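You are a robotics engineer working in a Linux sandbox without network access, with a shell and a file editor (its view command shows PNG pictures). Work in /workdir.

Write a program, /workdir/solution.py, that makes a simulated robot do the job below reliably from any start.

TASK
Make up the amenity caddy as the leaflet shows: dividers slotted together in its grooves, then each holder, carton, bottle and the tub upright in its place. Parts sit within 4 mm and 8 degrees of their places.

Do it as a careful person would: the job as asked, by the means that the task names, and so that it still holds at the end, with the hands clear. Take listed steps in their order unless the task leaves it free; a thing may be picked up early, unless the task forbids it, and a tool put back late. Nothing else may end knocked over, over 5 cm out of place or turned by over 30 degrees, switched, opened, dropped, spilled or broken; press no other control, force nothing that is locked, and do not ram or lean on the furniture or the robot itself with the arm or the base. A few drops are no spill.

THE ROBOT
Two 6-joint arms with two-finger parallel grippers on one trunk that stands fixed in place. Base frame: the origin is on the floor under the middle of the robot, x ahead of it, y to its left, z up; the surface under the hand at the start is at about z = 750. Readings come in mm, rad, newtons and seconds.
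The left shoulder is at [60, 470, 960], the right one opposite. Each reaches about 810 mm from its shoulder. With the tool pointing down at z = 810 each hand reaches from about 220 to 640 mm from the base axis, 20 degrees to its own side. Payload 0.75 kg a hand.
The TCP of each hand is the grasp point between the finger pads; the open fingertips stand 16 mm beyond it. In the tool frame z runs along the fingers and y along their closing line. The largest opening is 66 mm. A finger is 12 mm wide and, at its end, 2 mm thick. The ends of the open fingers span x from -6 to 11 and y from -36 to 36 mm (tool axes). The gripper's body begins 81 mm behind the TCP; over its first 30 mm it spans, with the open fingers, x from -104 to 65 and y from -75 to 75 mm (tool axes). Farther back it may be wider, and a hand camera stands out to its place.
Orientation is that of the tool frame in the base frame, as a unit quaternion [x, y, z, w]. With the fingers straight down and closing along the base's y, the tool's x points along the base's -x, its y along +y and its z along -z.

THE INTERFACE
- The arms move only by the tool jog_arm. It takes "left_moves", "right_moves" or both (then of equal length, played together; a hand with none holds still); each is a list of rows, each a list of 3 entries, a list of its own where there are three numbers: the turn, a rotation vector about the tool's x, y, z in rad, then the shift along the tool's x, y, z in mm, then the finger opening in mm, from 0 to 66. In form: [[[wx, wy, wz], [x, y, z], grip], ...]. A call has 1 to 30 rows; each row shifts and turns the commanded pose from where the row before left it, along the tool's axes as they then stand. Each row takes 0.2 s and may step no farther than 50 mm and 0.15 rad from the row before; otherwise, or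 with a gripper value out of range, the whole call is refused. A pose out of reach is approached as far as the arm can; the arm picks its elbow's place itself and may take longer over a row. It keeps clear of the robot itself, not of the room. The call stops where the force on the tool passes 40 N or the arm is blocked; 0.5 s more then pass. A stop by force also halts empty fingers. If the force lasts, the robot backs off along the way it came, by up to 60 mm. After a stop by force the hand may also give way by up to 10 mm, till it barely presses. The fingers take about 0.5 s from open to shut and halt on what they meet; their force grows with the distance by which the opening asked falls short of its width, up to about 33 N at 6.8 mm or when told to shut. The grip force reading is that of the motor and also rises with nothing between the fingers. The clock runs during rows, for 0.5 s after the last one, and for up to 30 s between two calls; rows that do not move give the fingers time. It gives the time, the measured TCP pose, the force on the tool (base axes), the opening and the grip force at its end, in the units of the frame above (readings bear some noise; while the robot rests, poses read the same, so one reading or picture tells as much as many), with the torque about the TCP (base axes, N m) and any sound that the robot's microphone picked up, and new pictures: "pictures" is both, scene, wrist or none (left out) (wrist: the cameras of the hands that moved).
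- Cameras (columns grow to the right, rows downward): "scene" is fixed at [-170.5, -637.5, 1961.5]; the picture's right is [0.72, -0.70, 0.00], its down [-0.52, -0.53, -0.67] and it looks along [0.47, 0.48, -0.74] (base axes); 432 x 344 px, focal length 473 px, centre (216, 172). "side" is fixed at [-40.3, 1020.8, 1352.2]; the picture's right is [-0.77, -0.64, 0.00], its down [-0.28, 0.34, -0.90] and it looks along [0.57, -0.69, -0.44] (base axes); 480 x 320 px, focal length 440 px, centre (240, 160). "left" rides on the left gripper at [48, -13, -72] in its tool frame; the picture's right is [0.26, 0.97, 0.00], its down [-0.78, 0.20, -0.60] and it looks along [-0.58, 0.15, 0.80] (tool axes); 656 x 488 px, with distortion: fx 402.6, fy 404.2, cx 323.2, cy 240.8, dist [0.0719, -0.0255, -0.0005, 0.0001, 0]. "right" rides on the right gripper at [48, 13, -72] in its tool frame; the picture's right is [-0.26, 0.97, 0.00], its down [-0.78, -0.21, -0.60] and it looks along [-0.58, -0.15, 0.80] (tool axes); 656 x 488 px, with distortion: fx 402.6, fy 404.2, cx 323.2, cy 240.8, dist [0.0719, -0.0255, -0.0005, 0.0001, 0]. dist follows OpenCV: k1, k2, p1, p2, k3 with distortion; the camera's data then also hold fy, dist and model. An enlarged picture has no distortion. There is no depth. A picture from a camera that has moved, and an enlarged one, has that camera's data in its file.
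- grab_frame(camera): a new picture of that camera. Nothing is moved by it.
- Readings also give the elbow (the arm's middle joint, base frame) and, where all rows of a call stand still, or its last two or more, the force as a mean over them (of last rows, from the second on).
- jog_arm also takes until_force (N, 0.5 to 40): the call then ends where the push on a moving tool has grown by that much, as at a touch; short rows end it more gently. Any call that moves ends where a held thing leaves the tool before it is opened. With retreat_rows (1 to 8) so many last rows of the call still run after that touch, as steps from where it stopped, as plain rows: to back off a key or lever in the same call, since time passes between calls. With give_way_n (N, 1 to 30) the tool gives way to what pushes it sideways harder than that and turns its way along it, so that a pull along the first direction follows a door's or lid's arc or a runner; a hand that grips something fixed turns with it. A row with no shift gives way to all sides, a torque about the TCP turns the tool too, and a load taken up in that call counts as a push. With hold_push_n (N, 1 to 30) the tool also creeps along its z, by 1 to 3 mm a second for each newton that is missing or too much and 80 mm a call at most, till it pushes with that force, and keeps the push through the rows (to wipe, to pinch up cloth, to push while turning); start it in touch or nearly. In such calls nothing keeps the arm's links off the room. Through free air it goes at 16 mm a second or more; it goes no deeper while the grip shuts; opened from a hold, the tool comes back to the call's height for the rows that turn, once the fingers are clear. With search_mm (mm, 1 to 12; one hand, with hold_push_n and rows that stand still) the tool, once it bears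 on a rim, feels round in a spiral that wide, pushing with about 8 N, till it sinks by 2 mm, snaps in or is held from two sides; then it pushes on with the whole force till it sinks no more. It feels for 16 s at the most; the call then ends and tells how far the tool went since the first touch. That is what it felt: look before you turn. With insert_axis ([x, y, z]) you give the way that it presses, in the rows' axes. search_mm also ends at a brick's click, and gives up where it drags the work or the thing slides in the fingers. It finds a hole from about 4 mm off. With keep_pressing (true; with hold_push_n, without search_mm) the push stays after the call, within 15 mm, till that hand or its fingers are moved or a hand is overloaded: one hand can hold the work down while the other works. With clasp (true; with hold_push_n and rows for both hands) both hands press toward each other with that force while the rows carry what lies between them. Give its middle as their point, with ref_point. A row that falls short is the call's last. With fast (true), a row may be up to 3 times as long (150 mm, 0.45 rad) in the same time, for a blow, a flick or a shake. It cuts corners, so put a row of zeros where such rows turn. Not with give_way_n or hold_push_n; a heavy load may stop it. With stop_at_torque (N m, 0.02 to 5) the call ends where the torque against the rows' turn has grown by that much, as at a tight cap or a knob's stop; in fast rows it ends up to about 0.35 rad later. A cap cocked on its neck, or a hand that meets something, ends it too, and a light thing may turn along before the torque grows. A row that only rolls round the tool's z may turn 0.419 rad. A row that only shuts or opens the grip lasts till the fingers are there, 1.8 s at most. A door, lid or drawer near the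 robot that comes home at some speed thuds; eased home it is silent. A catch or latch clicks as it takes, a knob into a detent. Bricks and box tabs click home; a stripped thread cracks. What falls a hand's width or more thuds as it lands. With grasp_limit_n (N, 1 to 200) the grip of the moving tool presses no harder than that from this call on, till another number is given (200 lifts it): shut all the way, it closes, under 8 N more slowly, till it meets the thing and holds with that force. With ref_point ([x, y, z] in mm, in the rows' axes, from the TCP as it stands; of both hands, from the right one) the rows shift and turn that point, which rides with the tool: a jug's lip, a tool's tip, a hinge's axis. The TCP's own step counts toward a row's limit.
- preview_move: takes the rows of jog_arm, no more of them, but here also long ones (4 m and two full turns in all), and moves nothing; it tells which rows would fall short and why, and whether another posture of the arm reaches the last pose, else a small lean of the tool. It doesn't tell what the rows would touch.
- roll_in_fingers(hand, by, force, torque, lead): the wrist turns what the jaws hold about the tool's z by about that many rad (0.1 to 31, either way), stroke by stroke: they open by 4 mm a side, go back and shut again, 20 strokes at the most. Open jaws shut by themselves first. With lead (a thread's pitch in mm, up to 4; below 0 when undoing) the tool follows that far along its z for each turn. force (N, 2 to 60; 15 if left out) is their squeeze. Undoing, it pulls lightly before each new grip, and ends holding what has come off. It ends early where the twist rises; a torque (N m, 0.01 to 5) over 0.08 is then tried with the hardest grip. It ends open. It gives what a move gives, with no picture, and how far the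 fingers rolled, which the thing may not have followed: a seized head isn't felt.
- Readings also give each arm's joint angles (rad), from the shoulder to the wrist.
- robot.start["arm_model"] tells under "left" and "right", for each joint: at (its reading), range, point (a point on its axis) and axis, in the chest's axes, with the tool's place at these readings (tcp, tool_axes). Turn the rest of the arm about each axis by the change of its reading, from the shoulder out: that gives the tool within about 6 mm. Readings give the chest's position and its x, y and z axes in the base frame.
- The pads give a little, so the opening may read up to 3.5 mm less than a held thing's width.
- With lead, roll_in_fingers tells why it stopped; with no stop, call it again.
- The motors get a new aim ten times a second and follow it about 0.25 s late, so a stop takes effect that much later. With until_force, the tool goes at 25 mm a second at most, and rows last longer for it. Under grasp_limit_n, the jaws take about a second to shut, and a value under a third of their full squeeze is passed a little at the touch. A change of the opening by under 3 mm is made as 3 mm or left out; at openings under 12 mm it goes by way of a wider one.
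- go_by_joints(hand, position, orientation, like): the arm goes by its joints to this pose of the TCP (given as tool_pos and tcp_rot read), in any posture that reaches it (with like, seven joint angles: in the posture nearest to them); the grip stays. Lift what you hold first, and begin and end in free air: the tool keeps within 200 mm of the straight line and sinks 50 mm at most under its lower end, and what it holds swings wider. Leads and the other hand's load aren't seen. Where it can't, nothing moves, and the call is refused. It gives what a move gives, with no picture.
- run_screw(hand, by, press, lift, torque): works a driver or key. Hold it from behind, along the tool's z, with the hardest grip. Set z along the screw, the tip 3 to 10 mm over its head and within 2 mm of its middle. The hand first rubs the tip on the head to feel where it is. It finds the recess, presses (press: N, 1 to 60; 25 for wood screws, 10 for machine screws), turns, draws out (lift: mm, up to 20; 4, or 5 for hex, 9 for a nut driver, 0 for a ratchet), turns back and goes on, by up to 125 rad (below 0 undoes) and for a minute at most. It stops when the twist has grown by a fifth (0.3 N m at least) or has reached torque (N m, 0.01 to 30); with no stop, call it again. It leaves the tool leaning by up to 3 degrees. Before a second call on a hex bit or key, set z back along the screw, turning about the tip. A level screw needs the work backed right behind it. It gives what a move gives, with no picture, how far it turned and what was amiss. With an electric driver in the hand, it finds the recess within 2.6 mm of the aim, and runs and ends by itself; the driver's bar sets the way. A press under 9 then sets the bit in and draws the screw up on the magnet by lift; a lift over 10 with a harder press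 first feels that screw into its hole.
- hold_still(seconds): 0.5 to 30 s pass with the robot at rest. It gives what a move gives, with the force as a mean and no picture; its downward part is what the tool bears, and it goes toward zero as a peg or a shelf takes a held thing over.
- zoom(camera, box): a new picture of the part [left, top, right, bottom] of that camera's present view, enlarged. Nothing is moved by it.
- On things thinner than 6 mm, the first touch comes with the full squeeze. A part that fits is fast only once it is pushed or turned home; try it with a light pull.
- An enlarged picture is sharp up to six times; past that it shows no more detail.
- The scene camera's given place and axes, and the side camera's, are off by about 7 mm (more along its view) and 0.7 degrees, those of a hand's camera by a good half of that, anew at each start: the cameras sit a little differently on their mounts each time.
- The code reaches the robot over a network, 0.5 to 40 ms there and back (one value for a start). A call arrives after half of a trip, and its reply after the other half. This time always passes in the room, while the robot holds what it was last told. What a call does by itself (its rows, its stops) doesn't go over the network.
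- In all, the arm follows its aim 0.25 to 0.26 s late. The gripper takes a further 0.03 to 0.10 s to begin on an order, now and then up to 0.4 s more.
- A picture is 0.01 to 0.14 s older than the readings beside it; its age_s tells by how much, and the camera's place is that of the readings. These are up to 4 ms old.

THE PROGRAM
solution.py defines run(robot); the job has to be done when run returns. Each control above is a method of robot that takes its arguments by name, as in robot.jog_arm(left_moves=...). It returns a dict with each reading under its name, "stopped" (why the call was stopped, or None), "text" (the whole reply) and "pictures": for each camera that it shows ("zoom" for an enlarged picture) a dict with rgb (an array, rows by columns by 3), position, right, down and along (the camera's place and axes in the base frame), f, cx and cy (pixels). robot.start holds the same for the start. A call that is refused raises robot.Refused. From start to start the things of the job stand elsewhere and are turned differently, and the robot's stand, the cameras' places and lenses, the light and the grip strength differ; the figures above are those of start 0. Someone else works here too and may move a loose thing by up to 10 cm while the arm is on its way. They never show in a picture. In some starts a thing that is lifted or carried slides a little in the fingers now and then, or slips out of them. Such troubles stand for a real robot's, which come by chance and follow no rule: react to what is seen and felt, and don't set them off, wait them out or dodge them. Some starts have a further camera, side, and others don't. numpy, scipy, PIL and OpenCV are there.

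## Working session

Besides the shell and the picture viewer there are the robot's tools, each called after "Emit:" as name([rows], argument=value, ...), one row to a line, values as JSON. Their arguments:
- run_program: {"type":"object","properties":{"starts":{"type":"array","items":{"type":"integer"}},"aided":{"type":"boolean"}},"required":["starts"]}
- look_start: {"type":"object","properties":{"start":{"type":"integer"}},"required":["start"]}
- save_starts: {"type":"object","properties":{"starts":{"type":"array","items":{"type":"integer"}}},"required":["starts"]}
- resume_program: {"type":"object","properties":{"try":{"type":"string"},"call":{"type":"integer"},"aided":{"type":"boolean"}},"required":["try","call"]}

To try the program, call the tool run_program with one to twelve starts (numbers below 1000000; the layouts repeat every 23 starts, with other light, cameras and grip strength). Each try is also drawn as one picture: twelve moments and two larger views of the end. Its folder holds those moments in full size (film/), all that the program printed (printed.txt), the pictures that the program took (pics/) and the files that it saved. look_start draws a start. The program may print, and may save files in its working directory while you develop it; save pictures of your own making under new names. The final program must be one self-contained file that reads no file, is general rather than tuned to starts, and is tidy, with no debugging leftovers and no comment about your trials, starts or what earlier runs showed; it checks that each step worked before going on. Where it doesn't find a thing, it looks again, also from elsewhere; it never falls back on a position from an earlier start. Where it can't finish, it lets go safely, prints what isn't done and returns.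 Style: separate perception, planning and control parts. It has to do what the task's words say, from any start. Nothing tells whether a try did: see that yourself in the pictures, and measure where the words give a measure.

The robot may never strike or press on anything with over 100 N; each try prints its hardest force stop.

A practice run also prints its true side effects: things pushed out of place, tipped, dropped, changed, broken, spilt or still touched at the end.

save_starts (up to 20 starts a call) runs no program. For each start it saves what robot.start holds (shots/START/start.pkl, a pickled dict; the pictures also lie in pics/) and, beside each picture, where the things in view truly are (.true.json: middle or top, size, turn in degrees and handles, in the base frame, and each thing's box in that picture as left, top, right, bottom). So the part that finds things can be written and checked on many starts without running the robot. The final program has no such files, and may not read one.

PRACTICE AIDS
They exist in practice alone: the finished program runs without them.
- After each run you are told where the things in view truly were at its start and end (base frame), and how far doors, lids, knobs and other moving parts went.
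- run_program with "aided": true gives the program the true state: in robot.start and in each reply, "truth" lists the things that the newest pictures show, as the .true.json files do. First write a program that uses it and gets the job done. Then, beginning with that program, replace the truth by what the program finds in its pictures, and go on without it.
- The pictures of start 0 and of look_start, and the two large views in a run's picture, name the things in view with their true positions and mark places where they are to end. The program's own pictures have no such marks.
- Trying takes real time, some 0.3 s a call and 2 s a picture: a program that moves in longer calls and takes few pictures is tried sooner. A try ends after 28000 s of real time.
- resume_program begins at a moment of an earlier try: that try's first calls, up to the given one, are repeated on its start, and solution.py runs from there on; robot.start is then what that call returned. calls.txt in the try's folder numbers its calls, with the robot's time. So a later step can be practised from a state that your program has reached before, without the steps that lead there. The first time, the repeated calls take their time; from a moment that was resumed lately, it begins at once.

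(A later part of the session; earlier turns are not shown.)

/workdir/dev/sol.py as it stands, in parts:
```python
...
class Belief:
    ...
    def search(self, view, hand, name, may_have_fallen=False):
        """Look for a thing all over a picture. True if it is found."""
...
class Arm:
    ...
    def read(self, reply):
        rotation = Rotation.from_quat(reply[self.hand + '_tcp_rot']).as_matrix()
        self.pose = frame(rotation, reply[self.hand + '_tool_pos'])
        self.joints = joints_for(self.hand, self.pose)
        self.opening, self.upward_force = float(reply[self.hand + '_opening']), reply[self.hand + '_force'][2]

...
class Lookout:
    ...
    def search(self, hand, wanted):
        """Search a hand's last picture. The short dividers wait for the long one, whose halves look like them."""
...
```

```bash
cd /workdir && cat src/c_vision.py
```

```text
# ======================================================================================
# Perception, part 1: what one picture tells
# ======================================================================================

# A colour is (log R/G, log B/G, log lightness) in a picture balanced on the table.
# paint: the mean colour and its spread, first on faces that look up, then on the sides
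PAINTS = {
    'table': [(0.135, -0.30, -0.10), (0.025, 0.04, 0.28), (0.135, -0.30, -0.10), (0.025, 0.04, 0.28)],
    'wood': [(0.155, -0.38, 0.18), (0.025, 0.04, 0.16), (0.20, -0.46, -0.67), (0.035, 0.055, 0.32)],
    'bore': [(0.24, -0.54, -1.00), (0.04, 0.08, 0.25), (0.24, -0.54, -1.00), (0.04, 0.08, 0.25)],
    'grey': [(-0.04, -0.02, 0.06), (0.025, 0.03, 0.17), (-0.02, -0.09, -0.63), (0.07, 0.10, 0.26)],
    'floor': [(-0.03, -0.02, -0.15), (0.025, 0.04, 0.40), (-0.02, -0.09, -0.63), (0.07, 0.10, 0.26)],
    'groove': [(-0.08, -0.02, -1.10), (0.07, 0.07, 0.45), (-0.08, -0.02, -1.40), (0.07, 0.07, 0.45)],
    'label': [(0.22, -0.80, -0.50), (0.05, 0.14, 0.25), (0.22, -0.80, -0.50), (0.05, 0.14, 0.25)],
    'brown': [(0.17, -0.13, -0.85), (0.04, 0.055, 0.27), (0.22, -0.24, -1.20), (0.045, 0.07, 0.30)],
    'black': [(0.02, -0.05, -1.40), (0.10, 0.12, 0.35), (0.05, -0.10, -1.70), (0.10, 0.15, 0.35)],
    'white': [(0.02, -0.07, 0.43), (0.025, 0.03, 0.13), (0.03, -0.06, -0.14), (0.045, 0.05, 0.29)],
    'yellow': [(0.15, -0.85, 0.24), (0.025, 0.08, 0.14), (0.19, -1.05, -0.42), (0.035, 0.11, 0.33)],
    'orange': [(0.57, -0.80, -0.12), (0.04, 0.09, 0.15), (0.60, -1.05, -0.80), (0.06, 0.22, 0.33)],
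    'pink': [(0.42, 0.11, 0.20), (0.03, 0.04, 0.14), (0.47, 0.13, -0.48), (0.06, 0.06, 0.32)],
    'purple': [(0.27, 0.47, 0.03), (0.03, 0.05, 0.15), (0.31, 0.39, -0.90), (0.08, 0.13, 0.35)],
    'blue': [(-0.37, 0.40, -0.12), (0.045, 0.045, 0.14), (-0.35, 0.37, -0.63), (0.09, 0.08, 0.26)],
    'teal': [(-0.63, -0.01, -0.37), (0.09, 0.035, 0.16), (-0.86, 0.02, -1.10), (0.19, 0.055, 0.31)],
    'gloss': [(-0.55, -0.03, -0.65), (0.20, 0.05, 0.30), (-0.75, 0.00, -1.00), (0.22, 0.06, 0.31)],
    'sheen': [(-0.25, -0.14, -0.80), (0.15, 0.08, 0.33), (-0.25, -0.14, -0.80), (0.15, 0.08, 0.33)],
    'green': [(-0.68, -0.43, -0.44), (0.05, 0.045, 0.14), (-0.80, -0.46, -1.05), (0.11, 0.08, 0.29)],
}
# Each paint has two rows in these tables: its top and its side.
TONE_OF = {paint: 2 * index for index, paint in enumerate(PAINTS)}
TONE_MEANS, TONE_SPREADS = np.array(list(PAINTS.values()), np.float32).reshape(-1, 2, 3).transpose(1, 0, 2)

EDGE_ERROR, SWELL, INDEPENDENT_EDGES = 0.5, 0.3, 25
SHADOW, HAND_SHADOW = 0.35, 0.95

Edges = namedtuple('Edges', 'pixels normals means spreads shadows weights slopes swells')
Sighting = namedtuple('Sighting', 'twist information quality count')


def colour_of(rgb):
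    rgb = np.maximum(rgb, 0) + np.float32(4)
    logs = np.log(rgb)
    return np.stack([logs[..., 0] - logs[..., 1], logs[..., 2] - logs[..., 1], np.log(rgb.sum(-1) / 390)], -1)


def likeness(colours, mean, spreads, shadow=0.0):
    """Near 1 for colours within the spreads of the mean, or darker by a shadow, falling toward 0 farther off."""
    offsets = colours - mean
    offsets[..., 2] -= np.clip(offsets[..., 2], -shadow, 0)
    return 1 / (1 + (((offsets / spreads) ** 2).sum(-1) / 14) ** 2)


class View:
    """A picture and its camera. pose starts as the robot reads it and is then corrected."""

    def __init__(self, picture, gains):
        self.rgb = cv2.GaussianBlur(picture['rgb'].astype(np.float32), (0, 0), 0.7) * gains
        self.size = np.array(self.rgb.shape[1::-1])
        axes = np.column_stack([picture['right'], picture['down'], picture['along']])
        self.pose = frame(Rotation.from_matrix(axes).as_matrix(), picture['position'])
        self.focal = np.array([picture['f'], picture.get('fy', picture['f'])], float)
        self.centre = np.array([picture['cx'], picture['cy']]) - 0.5
        self.dist = np.array(picture.get('dist', np.zeros(5)), float)

    @property
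    def eye(self):
        return self.pose[:3, 3]

    def distorted(self, flat):
        k1, k2, p1, p2, k3 = self.dist
        x, y = flat[..., 0], flat[..., 1]
        r = np.minimum(x * x + y * y, 1.5)
        gain = 1 + r * (k1 + r * (k2 + r * k3))
        return np.stack([x * gain + 2 * p1 * x * y + p2 * (r + 2 * x * x),
                         y * gain + p1 * (r + 2 * y * y) + 2 * p2 * x * y], -1)

    def project(self, points):
        local = (points - self.eye) @ self.pose[:3, :3]
        flat = local[..., :2] / np.maximum(local[..., 2:], 1e-3)
        return self.distorted(np.clip(flat, -20, 20)) * self.focal + self.centre

    def rays(self, pixels):
        seen = flat = (pixels - self.centre) / self.focal
        for _ in range(4):
            flat = flat + seen - self.distorted(flat)
        return unit(np.c_[flat, np.ones(len(flat))] @ self.pose[:3, :3].T)

    def grid(self, step):
        """The middles of square cells that cover the picture."""
        return np.dstack(np.meshgrid(*(np.arange(step / 2, size, step) for size in self.size)))

    def shows(self, pixels, margin=3):
        return ((pixels >= margin) & (pixels < self.size - 1 - margin)).all(-1)

    def colours(self, pixels):
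        """Colours at a table (rows by columns by 2) of pixel places."""
        pixels = pixels.astype(np.float32)
        return cv2.remap(self.rgb, pixels[..., 0], pixels[..., 1], cv2.INTER_CUBIC, borderMode=cv2.BORDER_REPLICATE)


def white_balance(picture):
    """Gains that give the table its standard colour. It is the commonest light colour where its top may show."""
    view = View(picture, 1)
    pixels = view.grid(12).reshape(-1, 2)
    rays = view.rays(pixels)
    x, y, _ = (view.eye + rays * (TABLE - view.eye[2]) / rays[:, 2:]).T
    rgb = view.colours(pixels[None])[0][(x > 200) & (x < 650) & (np.abs(y) < 560)]
    tints, lightness = colour_of(rgb)[:, :2], colour_of(rgb)[:, 2]
    alike = (np.abs(tints[:, None] - tints) < (0.04, 0.06)).all(-1) & (lightness > np.percentile(lightness, 90) - 0.7)
    return np.float32((150, 131, 95)) / np.median(rgb[alike[alike.sum(1).argmax()]], axis=0)


def cast(eye, rays, bodies):
    """For each ray: how far it gets, the index of the body that it meets (or -1) and the tone there."""
    depth, met = np.full(len(rays), np.inf), np.full(len(rays), -1)
    tones = np.full(len(rays), TONE_OF['table'])
    for index, body in enumerate(bodies):
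        rotation = body.pose[:3, :3]
        origin, local = (eye - body.pose[:3, 3]) @ rotation, rays @ rotation
        toward = body.shape.centre - origin
        nearest = np.maximum(local @ toward, 0)
        near = np.flatnonzero(toward @ toward - nearest ** 2 < (body.shape.radius + body.grown) ** 2)
        for solid in body.shape.solids if len(near) else ():
            reach, face = solid.hit(origin, local[near], body.grown)
            first = (reach < depth[near]) & (reach > 0)
            depth[near[first]], met[near[first]] = reach[first], index
            normals = solid.normals[face[first]]
            grazing = (solid.paint == 'gloss') & ((normals * local[near[first]]).sum(1) > -0.28)
            tones[near[first]] = (np.where(grazing, TONE_OF['sheen'], TONE_OF[solid.paint or body.paint])
                                  + (normals @ rotation[2] < 0.7))
    return depth, met, tones


def edge_points(shape, eye, step):
    """Points and tangents along a shape's edges as seen from eye, all in the shape's frame."""
    lines = list(shape.lines)
    for radius, bottom, top in shape.flanks:
        off = np.arccos(min(radius / max(np.hypot(*eye[:2]), 1e-6), 1))
        for angle in np.arctan2(eye[1], eye[0]) + np.array([-off, off]) if off else ():
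            side = radius * np.array([np.cos(angle), np.sin(angle), 0])
            lines.append((side + Z * bottom, side + Z * top))
    points, tangents = [], []
    for start, end in lines:
        length = np.linalg.norm(end - start)
        count = max(int(length / step), 1)
        points.append(start + np.outer((np.arange(count) + 0.5) / count, end - start))
        tangents.append(np.tile((end - start) / length, (count, 1)))
    for radius, z, x in shape.rings:
        ring = circle(radius, z, x, max(int(2 * np.pi * radius / step), 16))
        points.append(ring)
        tangents.append(np.cross(Z, ring - (x, 0, z)) / radius)
    return np.concatenate(points), np.concatenate(tangents)


def trace(view, body, others, pivot):
    """The edges that a body should show, with the colours to expect on its own side and beyond.

    slopes tell by how many pixels each moves along its normal under a twist about the pivot.
    """
    eye = carry(inverse(body.pose), view.eye)
    pixel = max(np.linalg.norm(eye - body.shape.centre), 80) / view.focal[0]
    points, tangents = edge_points(body.shape, eye, min(7 * pixel, 5))
    points, tangents = carry(body.pose, points), tangents @ body.pose[:3, :3].T
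    pixels = view.project(points)
    length = np.linalg.norm(view.project(points + 0.01 * tangents) - pixels, axis=1) / 0.01 * pixel
    spaced = np.diff(np.floor(np.cumsum(np.minimum(1.4 * length, 1))), prepend=0) > 0
    inside = view.shows(pixels, 6) & spaced & (length > 0.2)
    points, tangents, pixels = points[inside], tangents[inside], pixels[inside]
    gradient = np.stack([view.project(points + 0.01 * axis) - pixels for axis in np.eye(3)], -1) / 0.01
    along = np.einsum('nij,nj->ni', gradient, tangents)
    normals = unit(along[:, ::-1] * (1, -1))
    bodies = [body] + others
    rays = np.concatenate([unit(points - view.eye)] + [view.rays(pixels + s * 2 * normals) for s in (-1, 1)])
    depth, met, tones = (a.reshape(3, -1) for a in cast(view.eye, rays, bodies))
    distance = np.linalg.norm(points - view.eye, axis=1)
    veiled = np.array([b.grown > 0 for b in bodies] + [False])[met[1:]] & (depth[1:] < distance + 25)
    keep = (depth[0] > distance - 0.3) & (met[1:] == 0).any(0) & ~veiled.any(0)
    means, spreads = TONE_MEANS[tones[1:]], TONE_SPREADS[tones[1:]]
    means[..., 2] -= 0.22 * ((depth[1:] > distance + 10) & (met[1:] >= 0) & (tones[1:] % 2 == 0))
    flip = (met[2] == 0) & ((met[1] != 0) | (means[1, :, 2] > means[0, :, 2]))
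    normals[flip] *= -1
    means[:, flip], spreads[:, flip] = means[::-1, flip], spreads[::-1, flip]
    difference = means[0] - means[1]
    weights = np.clip(np.linalg.norm(difference / np.hypot(*spreads), axis=1) / 2, 0.2, 1)
    spreads = np.sqrt(spreads ** 2 + (0.15 * difference) ** 2 + (0.01 * np.exp(-means[..., 2:])) ** 2)
    pull = np.einsum('ni,nij->nj', normals, gradient)
    slopes = np.c_[np.cross(points - pivot, pull), pull]
    swells = np.hypot(SWELL, body.shape.give * np.linalg.norm(pull, axis=1))
    shadows = np.interp(distance, (150, 260), (HAND_SHADOW, SHADOW))
    columns = pixels, normals, means.transpose(1, 0, 2), spreads.transpose(1, 0, 2), shadows, weights, slopes, swells
    return Edges(*(column[keep] for column in columns))


def edge_weight(edges):
    """What one edge point counts for. Neighbours share their errors, so a long outline tells no more than a few."""
    return min(1, INDEPENDENT_EDGES / (edges.weights.sum() + 1e-6)) / EDGE_ERROR ** 2


def edge_evidence(view, edges, reach):
    """Across each edge, pixel by pixel within reach: how much it looks like that edge (0 to 1), and where exactly."""
    offsets = np.arange(-reach - 3, reach + 4)
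    places = edges.pixels[:, None] + offsets[:, None] * edges.normals[:, None]
    along = (edges.normals[:, ::-1] * (1, -1))[:, None]
    rgb = np.mean([view.colours(places + s * along) for s in (-2, 0, 2)], axis=0)
    size = np.linalg.norm(gaussian_filter1d(rgb, 0.8, axis=1, order=1), axis=2)
    before, here, after = size[:, 2:-4], size[:, 3:-3], size[:, 4:-2]
    rows, columns = np.nonzero((here >= before) & (here > after) & view.shows(places[:, 3:-3]))
    inner = colour_of((rgb[rows, columns] + rgb[rows, columns + 1]) / 2)
    outer = colour_of((rgb[rows, columns + 5] + rgb[rows, columns + 6]) / 2)
    means, spreads, shadows = edges.means[rows], edges.spreads[rows], edges.shadows[rows]
    expected = means[:, 0] - means[:, 1]
    way = expected / (spreads ** 2).sum(1)
    share = ((inner - outer) * way).sum(1) / ((expected * way).sum(1) + 1e-6)
    agreement = np.where(edges.weights[rows] > 0.25, np.clip(share / 0.45, 0.05, 1), 0.5)
    contrast = here[rows, columns] / (np.linalg.norm(rgb[rows, columns + 3], axis=1) + 40)
    strength = np.zeros(here.shape)
    strength[rows, columns] = (agreement * contrast ** 2 / (contrast ** 2 + 0.02 ** 2)
                               * (0.05 + 0.95 * likeness(inner, means[:, 0], spreads[:, 0], shadows))
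                               * (0.40 + 0.60 * likeness(outer, means[:, 1], spreads[:, 1], shadows)))
    bend = np.minimum(before - 2 * here + after, -1e-6)
    return strength, offsets[3:-3] + np.clip(0.5 * (before - after) / bend, -0.5, 0.5)


def best_guesses(edges, strength, places, covariance, slack, wanted, count=200):
    """Distinct twists that explain many edges, from guesses built by matching one edge after another."""
    rng = np.random.default_rng(0)
    slopes, reach = edges.slopes, strength.shape[1] // 2
    twists, doubts = np.zeros((count, 6)), np.tile(covariance, (count, 1, 1))
    guesses, promise = np.arange(count), strength.max(1) ** 2 + 1e-6
    for _ in range(9):
        offered = rng.choice(len(slopes), (count, 8), p=promise / promise.sum())
        variances = ((slopes[offered] @ doubts) * slopes[offered]).sum(2)
        picked = offered[guesses, variances.argmax(1)]
        slope, variance = slopes[picked], variances.max(1) + slack ** 2
        misses = places[picked] - (slope * twists).sum(1)[:, None]
        odds = strength[picked] ** 2 * np.exp(-0.5 * misses ** 2 / variance[:, None])
        choice = (np.log(odds + 1e-30) + rng.gumbel(size=odds.shape)).argmax(1)
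        lean = np.einsum('gij,gj->gi', doubts, slope) * (odds[guesses, choice] > 0.002)[:, None]
        twists += lean * (misses[guesses, choice] / variance)[:, None]
        doubts -= lean[:, :, None] * lean[:, None, :] / variance[:, None, None]
    twists[0] = 0
    tolerant = gaussian_filter1d(maximum_filter1d(strength, 2 * int(slack) + 1, axis=1), slack / 2, axis=1)
    moves = twists @ slopes.T
    scores = tolerant[np.arange(len(slopes)), np.clip(np.rint(moves).astype(int) + reach, 0, 2 * reach)].sum(1)
    scores -= 0.5 * (np.linalg.solve(covariance, twists.T).T * twists).sum(1)
    chosen = []
    while len(chosen) < wanted and np.isfinite(scores.max()):
        chosen.append(twists[scores.argmax()])
        scores[np.abs(moves - moves[scores.argmax()]).max(1) < 2.5 * slack] = -np.inf
    return chosen


def polish(edges, strength, places, twist, mean, covariance, slack):
    """Robust least squares on the nearest good edges. Gives the twist, its information and each edge's match.

    A seventh unknown takes up how blur or a dent makes the whole outline swell or shrink.
    """
    slopes, rows = np.c_[edges.slopes, edges.swells], np.arange(len(strength))
    prior, state = block_diag(np.linalg.inv(covariance), 1), np.r_[twist, 0]
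    for width in np.geomspace(2 * slack, 1.2, 7):
        misses = places - (slopes @ state)[:, None]
        matches = strength * np.exp(-0.5 * (misses / width) ** 2)
        best = matches.argmax(1)
        match = matches[rows, best]
        weights = match / (1 + (misses[rows, best] / (0.6 * width)) ** 2) * edge_weight(edges)
        information = (slopes.T * weights) @ slopes
        state = np.linalg.solve(information + prior, slopes.T @ (weights * places[rows, best]) + prior[:, :6] @ mean)
    shared = np.outer(information[6, :6], information[6, :6]) / (information[6, 6] + prior[6, 6])
    return state[:6], information[:6, :6] - shared, match


def fits(view, body, others, covariance, start, doubt, wanted):
    """One round of fitting about a start: for each of some twists, its sighting and the doubt that is left."""
    body = body._replace(pose=nudged(body.pose, start))
    edges = trace(view, body, others, body.pose[:3, 3])
    if edges.weights.sum() < 8:
        return []
    sigma = np.sqrt(((edges.slopes @ doubt) * edges.slopes).sum(1).max())
    slack = float(np.clip(sigma / 6, 1, 3.5))
    strength, places = edge_evidence(view, edges, int(np.clip(3 * sigma + 3, 6, 90)))
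    results = []
    for step in best_guesses(edges, strength, places, doubt, slack, wanted) if sigma > 1.5 else [np.zeros(6)]:
        step, information, match = polish(edges, strength, places, step, -start, covariance, slack)
        quality = edges.weights @ np.minimum(match / 0.5, 1) / edges.weights.sum()
        moved = np.abs(edges.slopes @ step).max()
        left = np.linalg.inv(np.linalg.inv(covariance) + information / INDEPENDENT_EDGES / (1 + moved / 4) ** 2)
        twist = np.r_[turn_of(spin(step[:3]) @ spin(start[:3])), step[3:] + start[3:]]
        results.append((Sighting(twist, information, quality, edges.weights.sum()), left if moved > 1.5 else None))
    return results


def locate(view, body, others, covariance):
    """The twist, within the covariance, that fits a body's edges to the picture. None if little of it can show."""
    covariance = covariance + spread(1e-4, 0.02)
    best, best_score = None, -np.inf
    for sighting, doubt in fits(view, body, others, covariance, np.zeros(6), covariance, 3):
        expected = 0.75 * sighting.count
        for _ in range(4):
            again = [] if doubt is None else fits(view, body, others, covariance, sighting.twist, doubt, 1)
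            if again:
                sighting, doubt = again[0]
        sighting = sighting._replace(quality=sighting.quality * min(sighting.count / expected, 1))
        score = sighting.quality - 0.3 * sighting.twist @ np.linalg.solve(covariance, sighting.twist) / sighting.count
        if score > best_score:
            best, best_score = sighting, score
        if best_score > 0.85:
            break
    return best


def compare(view, first, second, others):
    """Sample a picture where two bodies would look different.

    Gives the points that the first would show, how much better it suits each (-1 to 1) and a sample's area.
    """
    corners = view.project(np.concatenate([carry(body.pose, body.shape.corners) for body in (first, second)]))
    low, high = np.clip([corners.min(0), corners.max(0)], 2, view.size - 3)
    step = max(np.sqrt(np.prod(high - low) / 15000), 1)
    pixels = np.dstack(np.meshgrid(*(np.arange(a, b + 1, step) for a, b in zip(low, high)))).reshape(-1, 2)
    rays = view.rays(pixels)
    (depth, met, tones), (_, rival_met, rival_tones) = (cast(view.eye, rays, [body] + others)
                                                        for body in (first, second))
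    veiled = np.array([False] + [body.grown > 0 for body in others] + [False])
    telling = (tones != rival_tones) & ~veiled[met] & ~veiled[rival_met]
    if not telling.any():
        return np.zeros((0, 3)), np.zeros(0), 0.0
    colours = colour_of(view.colours(pixels[None, telling])[0])
    suits = [likeness(colours, TONE_MEANS[t[telling]], TONE_SPREADS[t[telling]], SHADOW) for t in (tones, rival_tones)]
    return view.eye + rays[telling] * np.minimum(depth[telling, None], 1e4), suits[0] - suits[1], step ** 2


def preference(view, first, second, others):
    """By about how many pixels the picture suits the first body better than the second."""
    _, gains, area = compare(view, first, second, others)
    return gains.sum() * area


def fills_its_outline(view, body, others):
    """Whether the picture suits a body better than it suits what would show without it."""
    return preference(view, body, body._replace(shape=SPECK), others) > 0


def has_gap(view, body, others):
    """Whether what lies behind a body shows across a stretch of its length, as between two things in a row."""
    points, gains, _ = compare(view, body, body._replace(shape=SPECK), others)
    along = carry(inverse(body.pose), points)[:, 0]
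    stretches = (gains[np.abs(along - middle) < 12] for middle in np.linspace(-0.3, 0.3, 31) * body.shape.size[0])
    return any(len(stretch) > 20 and stretch.mean() < -0.3 for stretch in stretches)


def likely_places(view, shape, paint, floor, veils, count=6):
    """Upright poses at which a thing's top face matches the picture, mapped onto the plane of that face."""
    cell, half = 2.0, int(np.hypot(*shape.size[:2]) / 4) + 6
    xs, ys = np.meshgrid(np.arange(150, 760, cell), np.arange(-700, 760, cell))
    points = np.dstack([xs, ys, np.full(xs.shape, floor + shape.size[2])])
    pixels = view.project(points)
    tone = TONE_OF[paint]
    match = likeness(colour_of(view.colours(pixels)), TONE_MEANS[tone], TONE_SPREADS[tone] * (1, 1, 1.3)) - 0.5
    seen = view.shows(pixels) & ((points - view.eye) @ view.pose[:3, 2] > 0)
    if not seen.any():
        return []
    coarse = view.grid(8)
    veiled = cast(view.eye, view.rays(coarse.reshape(-1, 2)), veils)[1].reshape(coarse.shape[:2]) >= 0
    spots = np.minimum(pixels[seen].astype(int) // 8, np.array(veiled.shape[::-1]) - 1)
    seen[seen] = ~veiled[spots[:, 1], spots[:, 0]]
    window = tuple(slice(where.min(), where.max() + 1) for where in np.nonzero(seen))
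    match, points = np.where(seen, match, 0).astype(np.float32)[window], points[window]
    us, vs = np.meshgrid(*[np.arange(-half, half + 1) * cell] * 2)
    grid = np.dstack([us, vs, np.full(us.shape, shape.corners[:, 2].max() - 0.05)])
    best, best_yaw = np.full(match.shape, -1.0), np.zeros(match.shape)
    step = 2.5 * DEG if shape is CADDY else min(10 * DEG, max(shape.size[1], 8) / shape.size[0] / 2)
    for yaw in np.arange(0, np.pi, step) if shape.period else [0.0]:
        local = grid @ spin(Z * yaw)
        outside = shape.hull.distance(local)
        top = outside < 0.3
        for bore in (solid for solid in shape.solids if solid.paint == 'bore'):
            top &= bore.distance(local) > 0
        around = ~top & (outside < 8)
        if shape is CADDY:
            top &= outside > -CADDY_WALL
        kernel = (top / top.sum() - around / around.sum()).astype(np.float32)
        score = cv2.filter2D(match, -1, kernel, borderType=cv2.BORDER_CONSTANT)
        best_yaw[score > best], best = yaw, np.maximum(score, best)
    poses = []
    while len(poses) < count and best.max() > 0.15:
        spot = np.unravel_index(best.argmax(), best.shape)
        poses.append(upright((*points[spot][:2], floor), best_yaw[spot]))
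        best[np.linalg.norm(points - points[spot], axis=2) < max(12, shape.size[0] / 4)] = -1
    return poses
```

View /workdir/tmp/a.jpg

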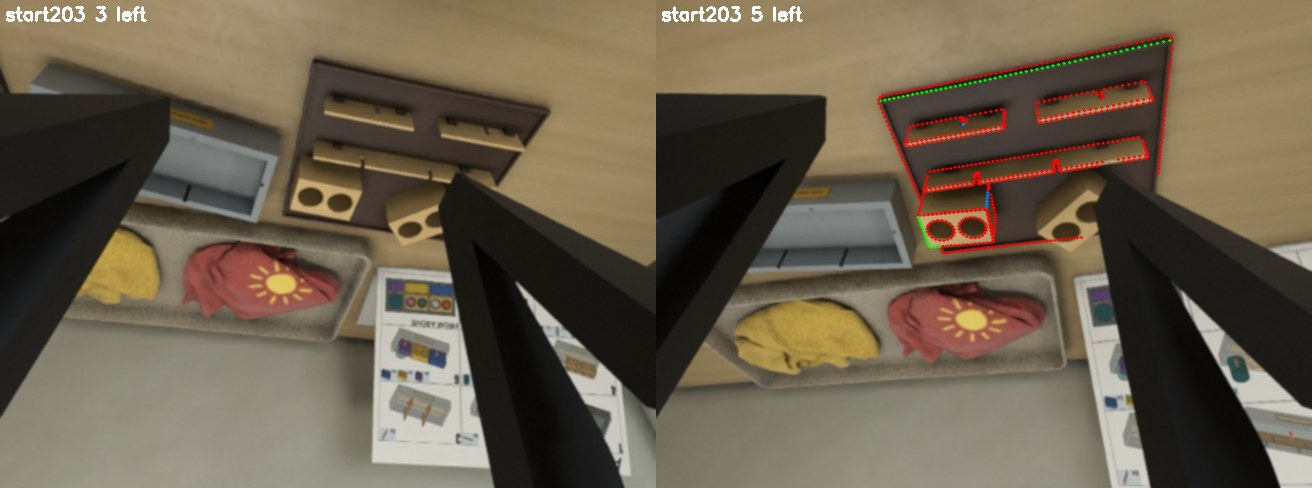

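```bash
cd /workdir && cat > tmp/st2.py <<'EOF'
import re,glob,collections,numpy as np
rows=[]
for f in sorted(glob.glob('runs/0[23][0-9]_start*/log.txt')):
    run=f.split('/')[1]
    if int(run[:3]) not in (24,26,27,28,29,30,36): continue
    ctx=None; k=0; seated=0
    for l in open(f):
        m=re.match(r'\[(\d+) \d+s\] (.*)',l)
        if not m: continue
        c,t=int(m[1]),m[2]
        if t.startswith('## '):
            ctx=t.split()[1]; k=0
            if ctx=='install': seated+=1
        if t.startswith('look'):
            k+=1
            m=re.search(r'caddy([+?!W])(\d+)?/?(\d+)?',t)
            if m: rows.append((run,c,ctx,k,seated,m[1],int(m[2] or -1),int(m[3] or 0)))
print(len(rows))
for ctx in ('inspect','approach','enter','sink','release','take_hold','shove'):
    R=[r for r in rows if r[2]==ctx]
    print(ctx,len(R),collections.Counter(r[5] for r in R))
    for lo,hi in ((14,50),(50,100),(100,150),(150,250),(250,900)):
        q=np.array([r[6] for r in R if lo<=r[7]<hi])
        if len(q): print('   count',lo,hi,'n',len(q),'hist',np.histogram(q,[0,30,40,45,50,55,60,65,70,101])[0])
print('inspect so-so, count>=100')
print([(r[0][4:],r[1],r[4],r[6],r[7]) for r in rows if r[2]=='inspect' and r[7]>=100 and r[6]<62])
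print('approach so-so, count>=100')
print([(r[0][4:],r[1],r[3],r[4],r[6],r[7]) for r in rows if r[2]=='approach' and r[7]>=100 and r[6]<58])
EOF
python3 tmp/st2.py
```

```text
14191
inspect 772 Counter({'+': 743, '?': 18, '!': 11})
   count 14 50 n 20 hist [ 1  0  1  0  0  0  0  1 17]
   count 50 100 n 57 hist [ 0  0  0  0  2  0  0  1 54]
   count 100 150 n 54 hist [ 0  1  0  0  0  0  1  0 52]
   count 150 250 n 358 hist [  1   1   0   1   4   3  11  15 322]
   count 250 900 n 280 hist [  6   1   7   0   0   0   0   0 266]
approach 0 Counter()
enter 2468 Counter({'+': 2344, '?': 88, '!': 35, 'W': 1})
   count 14 50 n 459 hist [  7   6   7   3   3   6   3   9 415]
   count 50 100 n 421 hist [  0   1   2   3   5   8  28  17 357]
   count 100 150 n 462 hist [  3   0   1   0   2   3   7  18 428]
   count 150 250 n 809 hist [  4   0   8   8   1   5   9   9 765]
   count 250 900 n 269 hist [  5   5   0   0   0   0   2   0 257]
sink 3428 Counter({'+': 3138, '?': 266, '!': 19, 'W': 5})
   count 14 50 n 409 hist [  6   9   6   5   6   6   5   7 359]
   count 50 100 n 664 hist [  0   0   2   6   6  21  39  49 541]
   count 100 150 n 568 hist [  0   0   0   0   4   2  12  31 519]
   count 150 250 n 1072 hist [   0    1    0    0    0    1    4   18 1048]
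   count 250 900 n 486 hist [  0   2   0   0   0   0   6   1 477]
release 2066 Counter({'+': 1958, '?': 107, '!': 1})
   count 14 50 n 274 hist [  0   0   0   1   0   1   5   9 258]
   count 50 100 n 243 hist [  0   1   0   3   3   5   8  13 210]
   count 100 150 n 402 hist [  0   0   1   2   4   9   5  15 366]
   count 150 250 n 823 hist [  0   0   0   0   0   1   7  18 797]
   count 250 900 n 234 hist [  0   0   0   0   0   0   0   2 232]
take_hold 872 Counter({'+': 743, '?': 113, '!': 15, 'W': 1})
   count 14 50 n 70 hist [ 0  1  0  1  3  2  1  3 59]
   count 50 100 n 155 hist [  0   0   0   0   2   8  11  18 116]
   count 100 150 n 264 hist [  4   0   1   0   2   7  10  20 220]
   count 150 250 n 106 hist [ 8  0  0  0  0  2  7 15 74]
   count 250 900 n 173 hist [  2   0   0   0   0   0   7  18 146]
shove 365 Counter({'+': 363, '?': 2})
   count 50 100 n 63 hist [ 0  0  0  0  0  0  0  0 63]
   count 100 150 n 97 hist [ 0  0  0  0  0  0  5 15 77]
   count 150 250 n 167 hist [  0   0   0   1   1   3   1   6 155]
   count 250 900 n 38 hist [ 0  0  0  0  0  0  0  1 37]
inspect so-so, count>=100
[('start136', 518, 13, 61, 222), ('start139', 39, 0, 10, 403), ('start139', 579, 13, 47, 171), ('start143', 42, 0, 6, 405), ('start147', 589, 13, 51, 209), ('start156', 523, 13, 58, 156), ('start160', 552, 13, 54, 159), ('start162', 36, 0, 5, 397), ('start166', 527, 13, 53, 150), ('start160', 543, 13, 56, 182), ('start178', 20, 0, 6, 414), ('start179', 508, 13, 59, 156), ('start182', 527, 13, 61, 171), ('start193', 519, 13, 60, 180), ('start199', 12, 0, 30, 121), ('start200', 10, 0, 34, 164), ('start200', 42, 0, 27, 233), ('start200', 508, 13, 61, 232), ('start201', 591, 13, 52, 231), ('start202', 38, 0, 43, 371), ('start202', 43, 0, 43, 370), ('start202', 48, 0, 43, 369), ('start202',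 53, 0, 42, 371), ('start202', 58, 0, 41, 385), ('start202', 63, 0, 42, 373), ('start202', 68, 0, 41, 379), ('start202', 425, 1, 34, 376), ('start203', 24, 0, 6, 400), ('start208', 20, 0, 11, 408)]
approach so-so, count>=100
[]
```

```bash
cd /workdir && cat >> tmp/st2.py <<'EOF'
print('=====')
for ctx in ('plan','enter','sink','release','take_hold','inspect'):
    print(ctx,[(r[0][4:].replace('start',''),r[1],r[3],r[4],r[6],r[7]) for r in rows if r[2]==ctx and r[7]>=100 and r[6]<60 and r[0]!='036_start202' and (ctx!='inspect' or r[6]>40)][:40])
print('202',[(r[1],r[2][:3],r[3],r[6],r[7]) for r in rows if r[0]=='036_start202' and 33<r[1]<110])
R=[r for r in rows if r[2]=='plan' and r[3]==1]
print('watcher first verdict by number of installs')
for s in range(1,14): print(s,collections.Counter(r[5] for r in R if r[4]==s))
EOF
python3 tmp/st2.py | sed -n '/=====/,$p'
```

```text
=====
plan [('141', 346, 3, 9, 50, 103), ('141', 405, 1, 11, 57, 168), ('165', 394, 3, 9, 21, 127), ('160', 442, 1, 11, 48, 105), ('185', 155, 4, 3, 57, 101), ('193', 360, 3, 9, 56, 103), ('201', 561, 1, 13, 59, 195), ('203', 233, 2, 3, 48, 114), ('203', 236, 4, 3, 52, 130), ('208', 221, 1, 4, 59, 289)]
enter [('141', 351, 1, 9, 56, 103), ('165', 399, 1, 9, 21, 128), ('165', 405, 3, 9, 21, 129), ('165', 409, 5, 9, 19, 129), ('193', 365, 1, 9, 57, 103), ('197', 334, 2, 7, 56, 121), ('203', 241, 2, 3, 52, 110), ('203', 247, 4, 3, 53, 104)]
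sink [('166', 156, 2, 3, 54, 104), ('193', 372, 1, 9, 56, 106), ('201', 577, 1, 13, 59, 194), ('203', 251, 2, 3, 52, 106), ('203', 256, 4, 3, 52, 107), ('203', 261, 6, 3, 50, 116), ('207', 141, 2, 3, 59, 104)]
release [('139', 219, 2, 3, 49, 106), ('141', 361, 1, 9, 54, 102), ('143', 189, 2, 3, 57, 131), ('147', 200, 2, 3, 58, 106), ('152', 182, 2, 3, 57, 103), ('154', 168, 2, 3, 57, 113), ('158', 208, 2, 3, 50, 129), ('178', 216, 2, 3, 53, 115), ('179', 172, 2, 3, 57, 134), ('184', 188, 2, 3, 45, 130), ('187', 119, 2, 2, 55, 112), ('190', 338, 2, 8, 59, 134), ('180', 182, 2, 3, 55, 111), ('191', 204, 2, 3, 58, 145), ('1093', 208, 2, 3, 41, 116), ('201', 581, 1, 13, 58, 195), ('208', 207, 2, 3, 53, 133)]
take_hold [('136', 309, 1, 8, 55, 147), ('136', 345, 1, 9, 54, 134), ('136', 347, 2, 9, 53, 101), ('139', 36, 1, 0, 5, 105), ('139', 356, 1, 8, 56, 105), ('139', 396, 1, 9, 59, 116), ('143', 39, 1, 0, 7, 105), ('168', 352, 1, 9, 58, 130), ('158', 347, 1, 8, 59, 153), ('162', 33, 1, 0, 0, 100), ('160', 316, 1, 8, 58, 135), ('178', 17, 1, 0, 2, 235), ('183', 292, 2, 8, 57, 129), ('188', 147, 1, 3, 57, 101), ('187', 341, 1, 9, 59, 174), ('199', 233, 1, 3, 40, 112), ('203', 21, 2, 0, 9, 250), ('208', 17, 1, 0, 16, 313)]
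inspect [('139', 579, 1, 13, 47, 171), ('147', 589, 1, 13, 51, 209), ('156', 523, 1, 13, 58, 156), ('160', 552, 1, 13, 54, 159), ('166', 527, 1, 13, 53, 150), ('160', 543, 1, 13, 56, 182), ('179', 508, 1, 13, 59, 156), ('201', 591, 1, 13, 52, 231)]
202 [(35, 'tak', 1, 25, 244), (38, 'ins', 1, 43, 371), (40, 'tak', 1, 25, 245), (43, 'ins', 1, 43, 370), (45, 'tak', 1, 25, 243), (48, 'ins', 1, 43, 369), (50, 'tak', 1, 26, 244), (53, 'ins', 1, 42, 371), (55, 'tak', 1, 26, 248), (58, 'ins', 1, 41, 385), (60, 'tak', 1, 26, 246), (63, 'ins', 1, 42, 373), (65, 'tak', 1, 25, 242), (68, 'ins', 1, 41, 379), (70, 'tak', 1, 53, 90), (72, 'tak', 2, -1, 0), (82, 'pla', 1, 41, 204), (83, 'pla', 2, 87, 171), (85, 'pla', 3, 42, 166), (86, 'pla', 4, 65, 160), (90, 'ent', 1, 49, 169), (91, 'ent', 2, 64, 157), (96, 'ent', 3, 47, 178), (97, 'ent', 4, 63, 155), (102, 'ent', 5, 49, 187), (103, 'ent', 6, 64, 159), (107, 'ent', 7, 47, 177), (108, 'ent', 8, 68, 167)]
watcher first verdict by number of installs
1 Counter({'+': 84, '!': 7, '?': 2})
2 Counter({'+': 82})
3 Counter({'+': 87})
4 Counter({'+': 79})
5 Counter({'+': 79})
6 Counter({'+': 79})
7 Counter({'+': 80})
8 Counter({'+': 79})
9 Counter({'+': 79, '!': 1})
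10 Counter({'+': 79})
11 Counter({'+': 78, '?': 3})
12 Counter({'+': 79})
13 Counter({'+': 81})
```

```bash
cd /workdir && cat >> tmp/st2.py <<'EOF'
print('#####')
R=[r for r in rows if r[4]<=1 and r[7]>=100 and r[0]!='036_start202']
for lo,hi in ((100,150),(150,250),(250,900)):
    q=np.array([r[6] for r in R if lo<=r[7]<hi]); print(lo,hi,len(q),np.histogram(q,[0,30,40,45,50,55,60,65,70,75,80,101])[0])
print([(r[0][4:].replace('start',''),r[1],r[2][:3],r[3],r[5],r[6],r[7]) for r in R if 30<r[6]<74])
EOF
python3 tmp/st2.py | sed -n '/#####/,$p'; cat > tmp/st3.py <<'EOF'
import re,glob,numpy as np
for f in sorted(glob.glob('runs/0[123][0-9]_start*/log.txt')):
    run=f.split('/')[1]
    if int(run[:3]) not in (18,24,26,27,28,29,30,36): continue
    T=open(f).read().split('\n')
    ev=[]
    for i,l in enumerate(T):
        m=re.match(r'\[(\d+) (\d+)s\] ## lose (.*)',l)
        if m and int(m[1])>8: ev.append(f'{m[3]}@{m[2]}s')
    if ev: print(run[4:].replace('start',''),' '.join(ev[:4]),end=' | ')
EOF
python3 tmp/st3.py
```

```text
#####
100 150 594 [  3   1   0   0   0   0   1   2  34 184 369]
150 250 378 [  2   1   0   0   0   0   0   7   9  34 325]
250 900 881 [  8   0   0   0   0   0   7  18  40  53 755]
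[('134', 21, 'tak', 2, '+', 73, 299), ('135', 19, 'tak', 2, '+', 69, 311), ('136', 19, 'tak', 2, '+', 66, 317), ('137', 19, 'tak', 2, '+', 70, 288), ('138', 18, 'tak', 2, '+', 65, 267), ('139', 19, 'tak', 2, '+', 63, 306), ('139', 43, 'tak', 2, '+', 73, 180), ('140', 10, 'ins', 1, '+', 64, 120), ('140', 19, 'tak', 2, '+', 73, 324), ('141', 14, 'ins', 1, '+', 69, 199), ('141', 22, 'tak', 2, '+', 66, 206), ('141', 54, 'pla', 3, '+', 70, 205), ('142', 21, 'tak', 2, '+', 73, 331), ('143', 24, 'tak', 2, '+', 70, 309), ('143', 46, 'tak', 2, '+', 70, 185), ('143', 67, 'pla', 1, '+', 68, 242), ('146', 19, 'tak', 2, '+', 62, 300), ('148', 18, 'tak', 2, '+', 70, 248), ('149', 17, 'tak', 1, '+', 73, 303), ('149', 19, 'tak', 2, '+', 72, 293), ('149', 36, 'tak', 2, '+', 68, 323), ('150', 19, 'tak', 2, '+', 72, 309), ('151', 22, 'tak', 2, '+', 70, 297), ('151', 40, 'tak', 2, '+', 73, 319), ('152', 19, 'tak', 2, '+', 71, 301), ('152', 90, 'sin', 2, '+', 73, 101), ('153', 23, 'tak', 2, '+', 67, 313), ('153', 41, 'tak', 2, '+', 73, 105), ('153', 80, 'sin', 2, '+', 73, 100), ('154', 79, 'sin', 2, '+', 71, 114), ('155', 39, 'tak', 2, '+', 70, 100), ('156', 20, 'tak', 2, '+', 72, 326), ('156', 38, 'tak', 2, '+', 72, 324), ('168', 19, 'tak', 2, '+', 64, 311), ('168', 51, 'tak', 1, '+', 72, 116), ('159', 19, 'tak', 2, '+', 62, 265), ('159', 47, 'tak', 1, '+', 73, 146), ('159', 76, 'sin', 2, '+', 72, 104), ('159', 80, 'sin', 4, '+', 70, 102), ('161', 18, 'tak', 2, '+', 71, 292), ('161', 71, 'sin', 2, '+', 72, 125), ('161', 77, 'sin', 2, '+', 69, 110), ('162', 19, 'tak', 2, '+', 71, 322), ('163', 19, 'tak', 2, '+', 71, 306), ('164', 22, 'tak', 2, '+', 67, 204), ('164', 49, 'pla', 3, '+', 73, 216), ('165', 23, 'tak', 2, '+', 66, 305), ('165', 40, 'tak', 2, '+', 72, 302), ('166', 20, 'tak', 2, '+',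 69, 304), ('169', 19, 'tak', 2, '+', 70, 276), ('137', 19, 'tak', 2, '+', 67, 312), ('155', 42, 'tak', 2, '+', 73, 102), ('172', 19, 'tak', 2, '+', 68, 264), ('173', 19, 'tak', 2, '+', 72, 330), ('174', 22, 'tak', 2, '+', 69, 275), ('175', 19, 'tak', 2, '+', 70, 299), ('176', 19, 'tak', 2, '+', 66, 278), ('177', 36, 'tak', 2, '+', 72, 331), ('178', 22, 'tak', 1, '+', 72, 316), ('178', 24, 'tak', 2, '+', 73, 325), ('179', 22, 'tak', 2, '+', 69, 289), ('180', 23, 'tak', 2, '+', 71, 285), ('182', 80, 'sin', 2, '+', 72, 110), ('184', 18, 'tak', 2, '+', 69, 262), ('185', 19, 'tak', 2, '+', 72, 296), ('186', 19, 'tak', 2, '+', 68, 281), ('187', 18, 'tak', 2, '+', 71, 214), ('189', 22, 'tak', 2, '+', 72, 279), ('190', 19, 'tak', 2, '+', 60, 314), ('180', 23, 'tak', 2, '+', 71, 289), ('187', 18, 'tak', 2, '+', 69, 210), ('187', 36, 'tak', 2, '+', 68, 231), ('191', 19, 'tak', 2, '+', 61, 307), ('191', 80, 'sin', 2, '+', 71, 106), ('192', 19, 'tak', 2, '+', 66, 324), ('193', 20, 'tak', 1, '+', 68, 313), ('193', 22, 'tak', 2, '+', 61, 286), ('194', 18, 'tak', 2, '+', 68, 249), ('195', 19, 'tak', 2, '+', 72, 281), ('196', 36, 'tak', 2, '+', 70, 102), ('197', 24, 'tak', 2, '+', 72, 283), ('199', 31, 'tak', 2, '+', 71, 271), ('200', 10, 'ins', 1, '!', 34, 164), ('204', 19, 'tak', 2, '+', 73, 321), ('205', 19, 'tak', 2, '+', 66, 311), ('205', 75, 'sin', 2, '+', 73, 144), ('205', 81, 'sin', 2, '+', 69, 126), ('205', 86, 'sin', 2, '+', 70, 106), ('206', 19, 'tak', 2, '+', 69, 280), ('206', 93, 'sin', 2, '+', 72, 125), ('206', 98, 'sin', 2, '+', 70, 103), ('207', 24, 'tak', 2, '+', 73, 295), ('207', 67, 'sin', 2, '+', 73, 127)]
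122 tub@393s | 132 caddy@58s | 133 first holder@285s | 139 caddy@73s | 143 caddy@80s | 145 second short divider@252s | 151 second holder@281s | 153 tub@26s soap@26s shampoo@26s conditioner@26s | 158 second holder@359s | 162 caddy@73s | 167 first holder@232s | 169 first holder@280s | 137 tub@303s | 155 second holder@320s dental kit@503s | 175 caddy@26s | 178 caddy@50s | 187 soap@363s | 192 first holder@293s | 198 tub@68s dental kit@68s soap@68s conditioner@68s | 199 caddy@30s first short divider@38s first holder@51s second holder@51s | 200 caddy@28s caddy@144s conditioner@144s | 1030 soap@374s | 1039 fittings tray@23s first holder@23s second holder@23s first holder@30s | 202 long divider@353s caddy@710s | 203 caddy@54s | 208 caddy@45s | 
```

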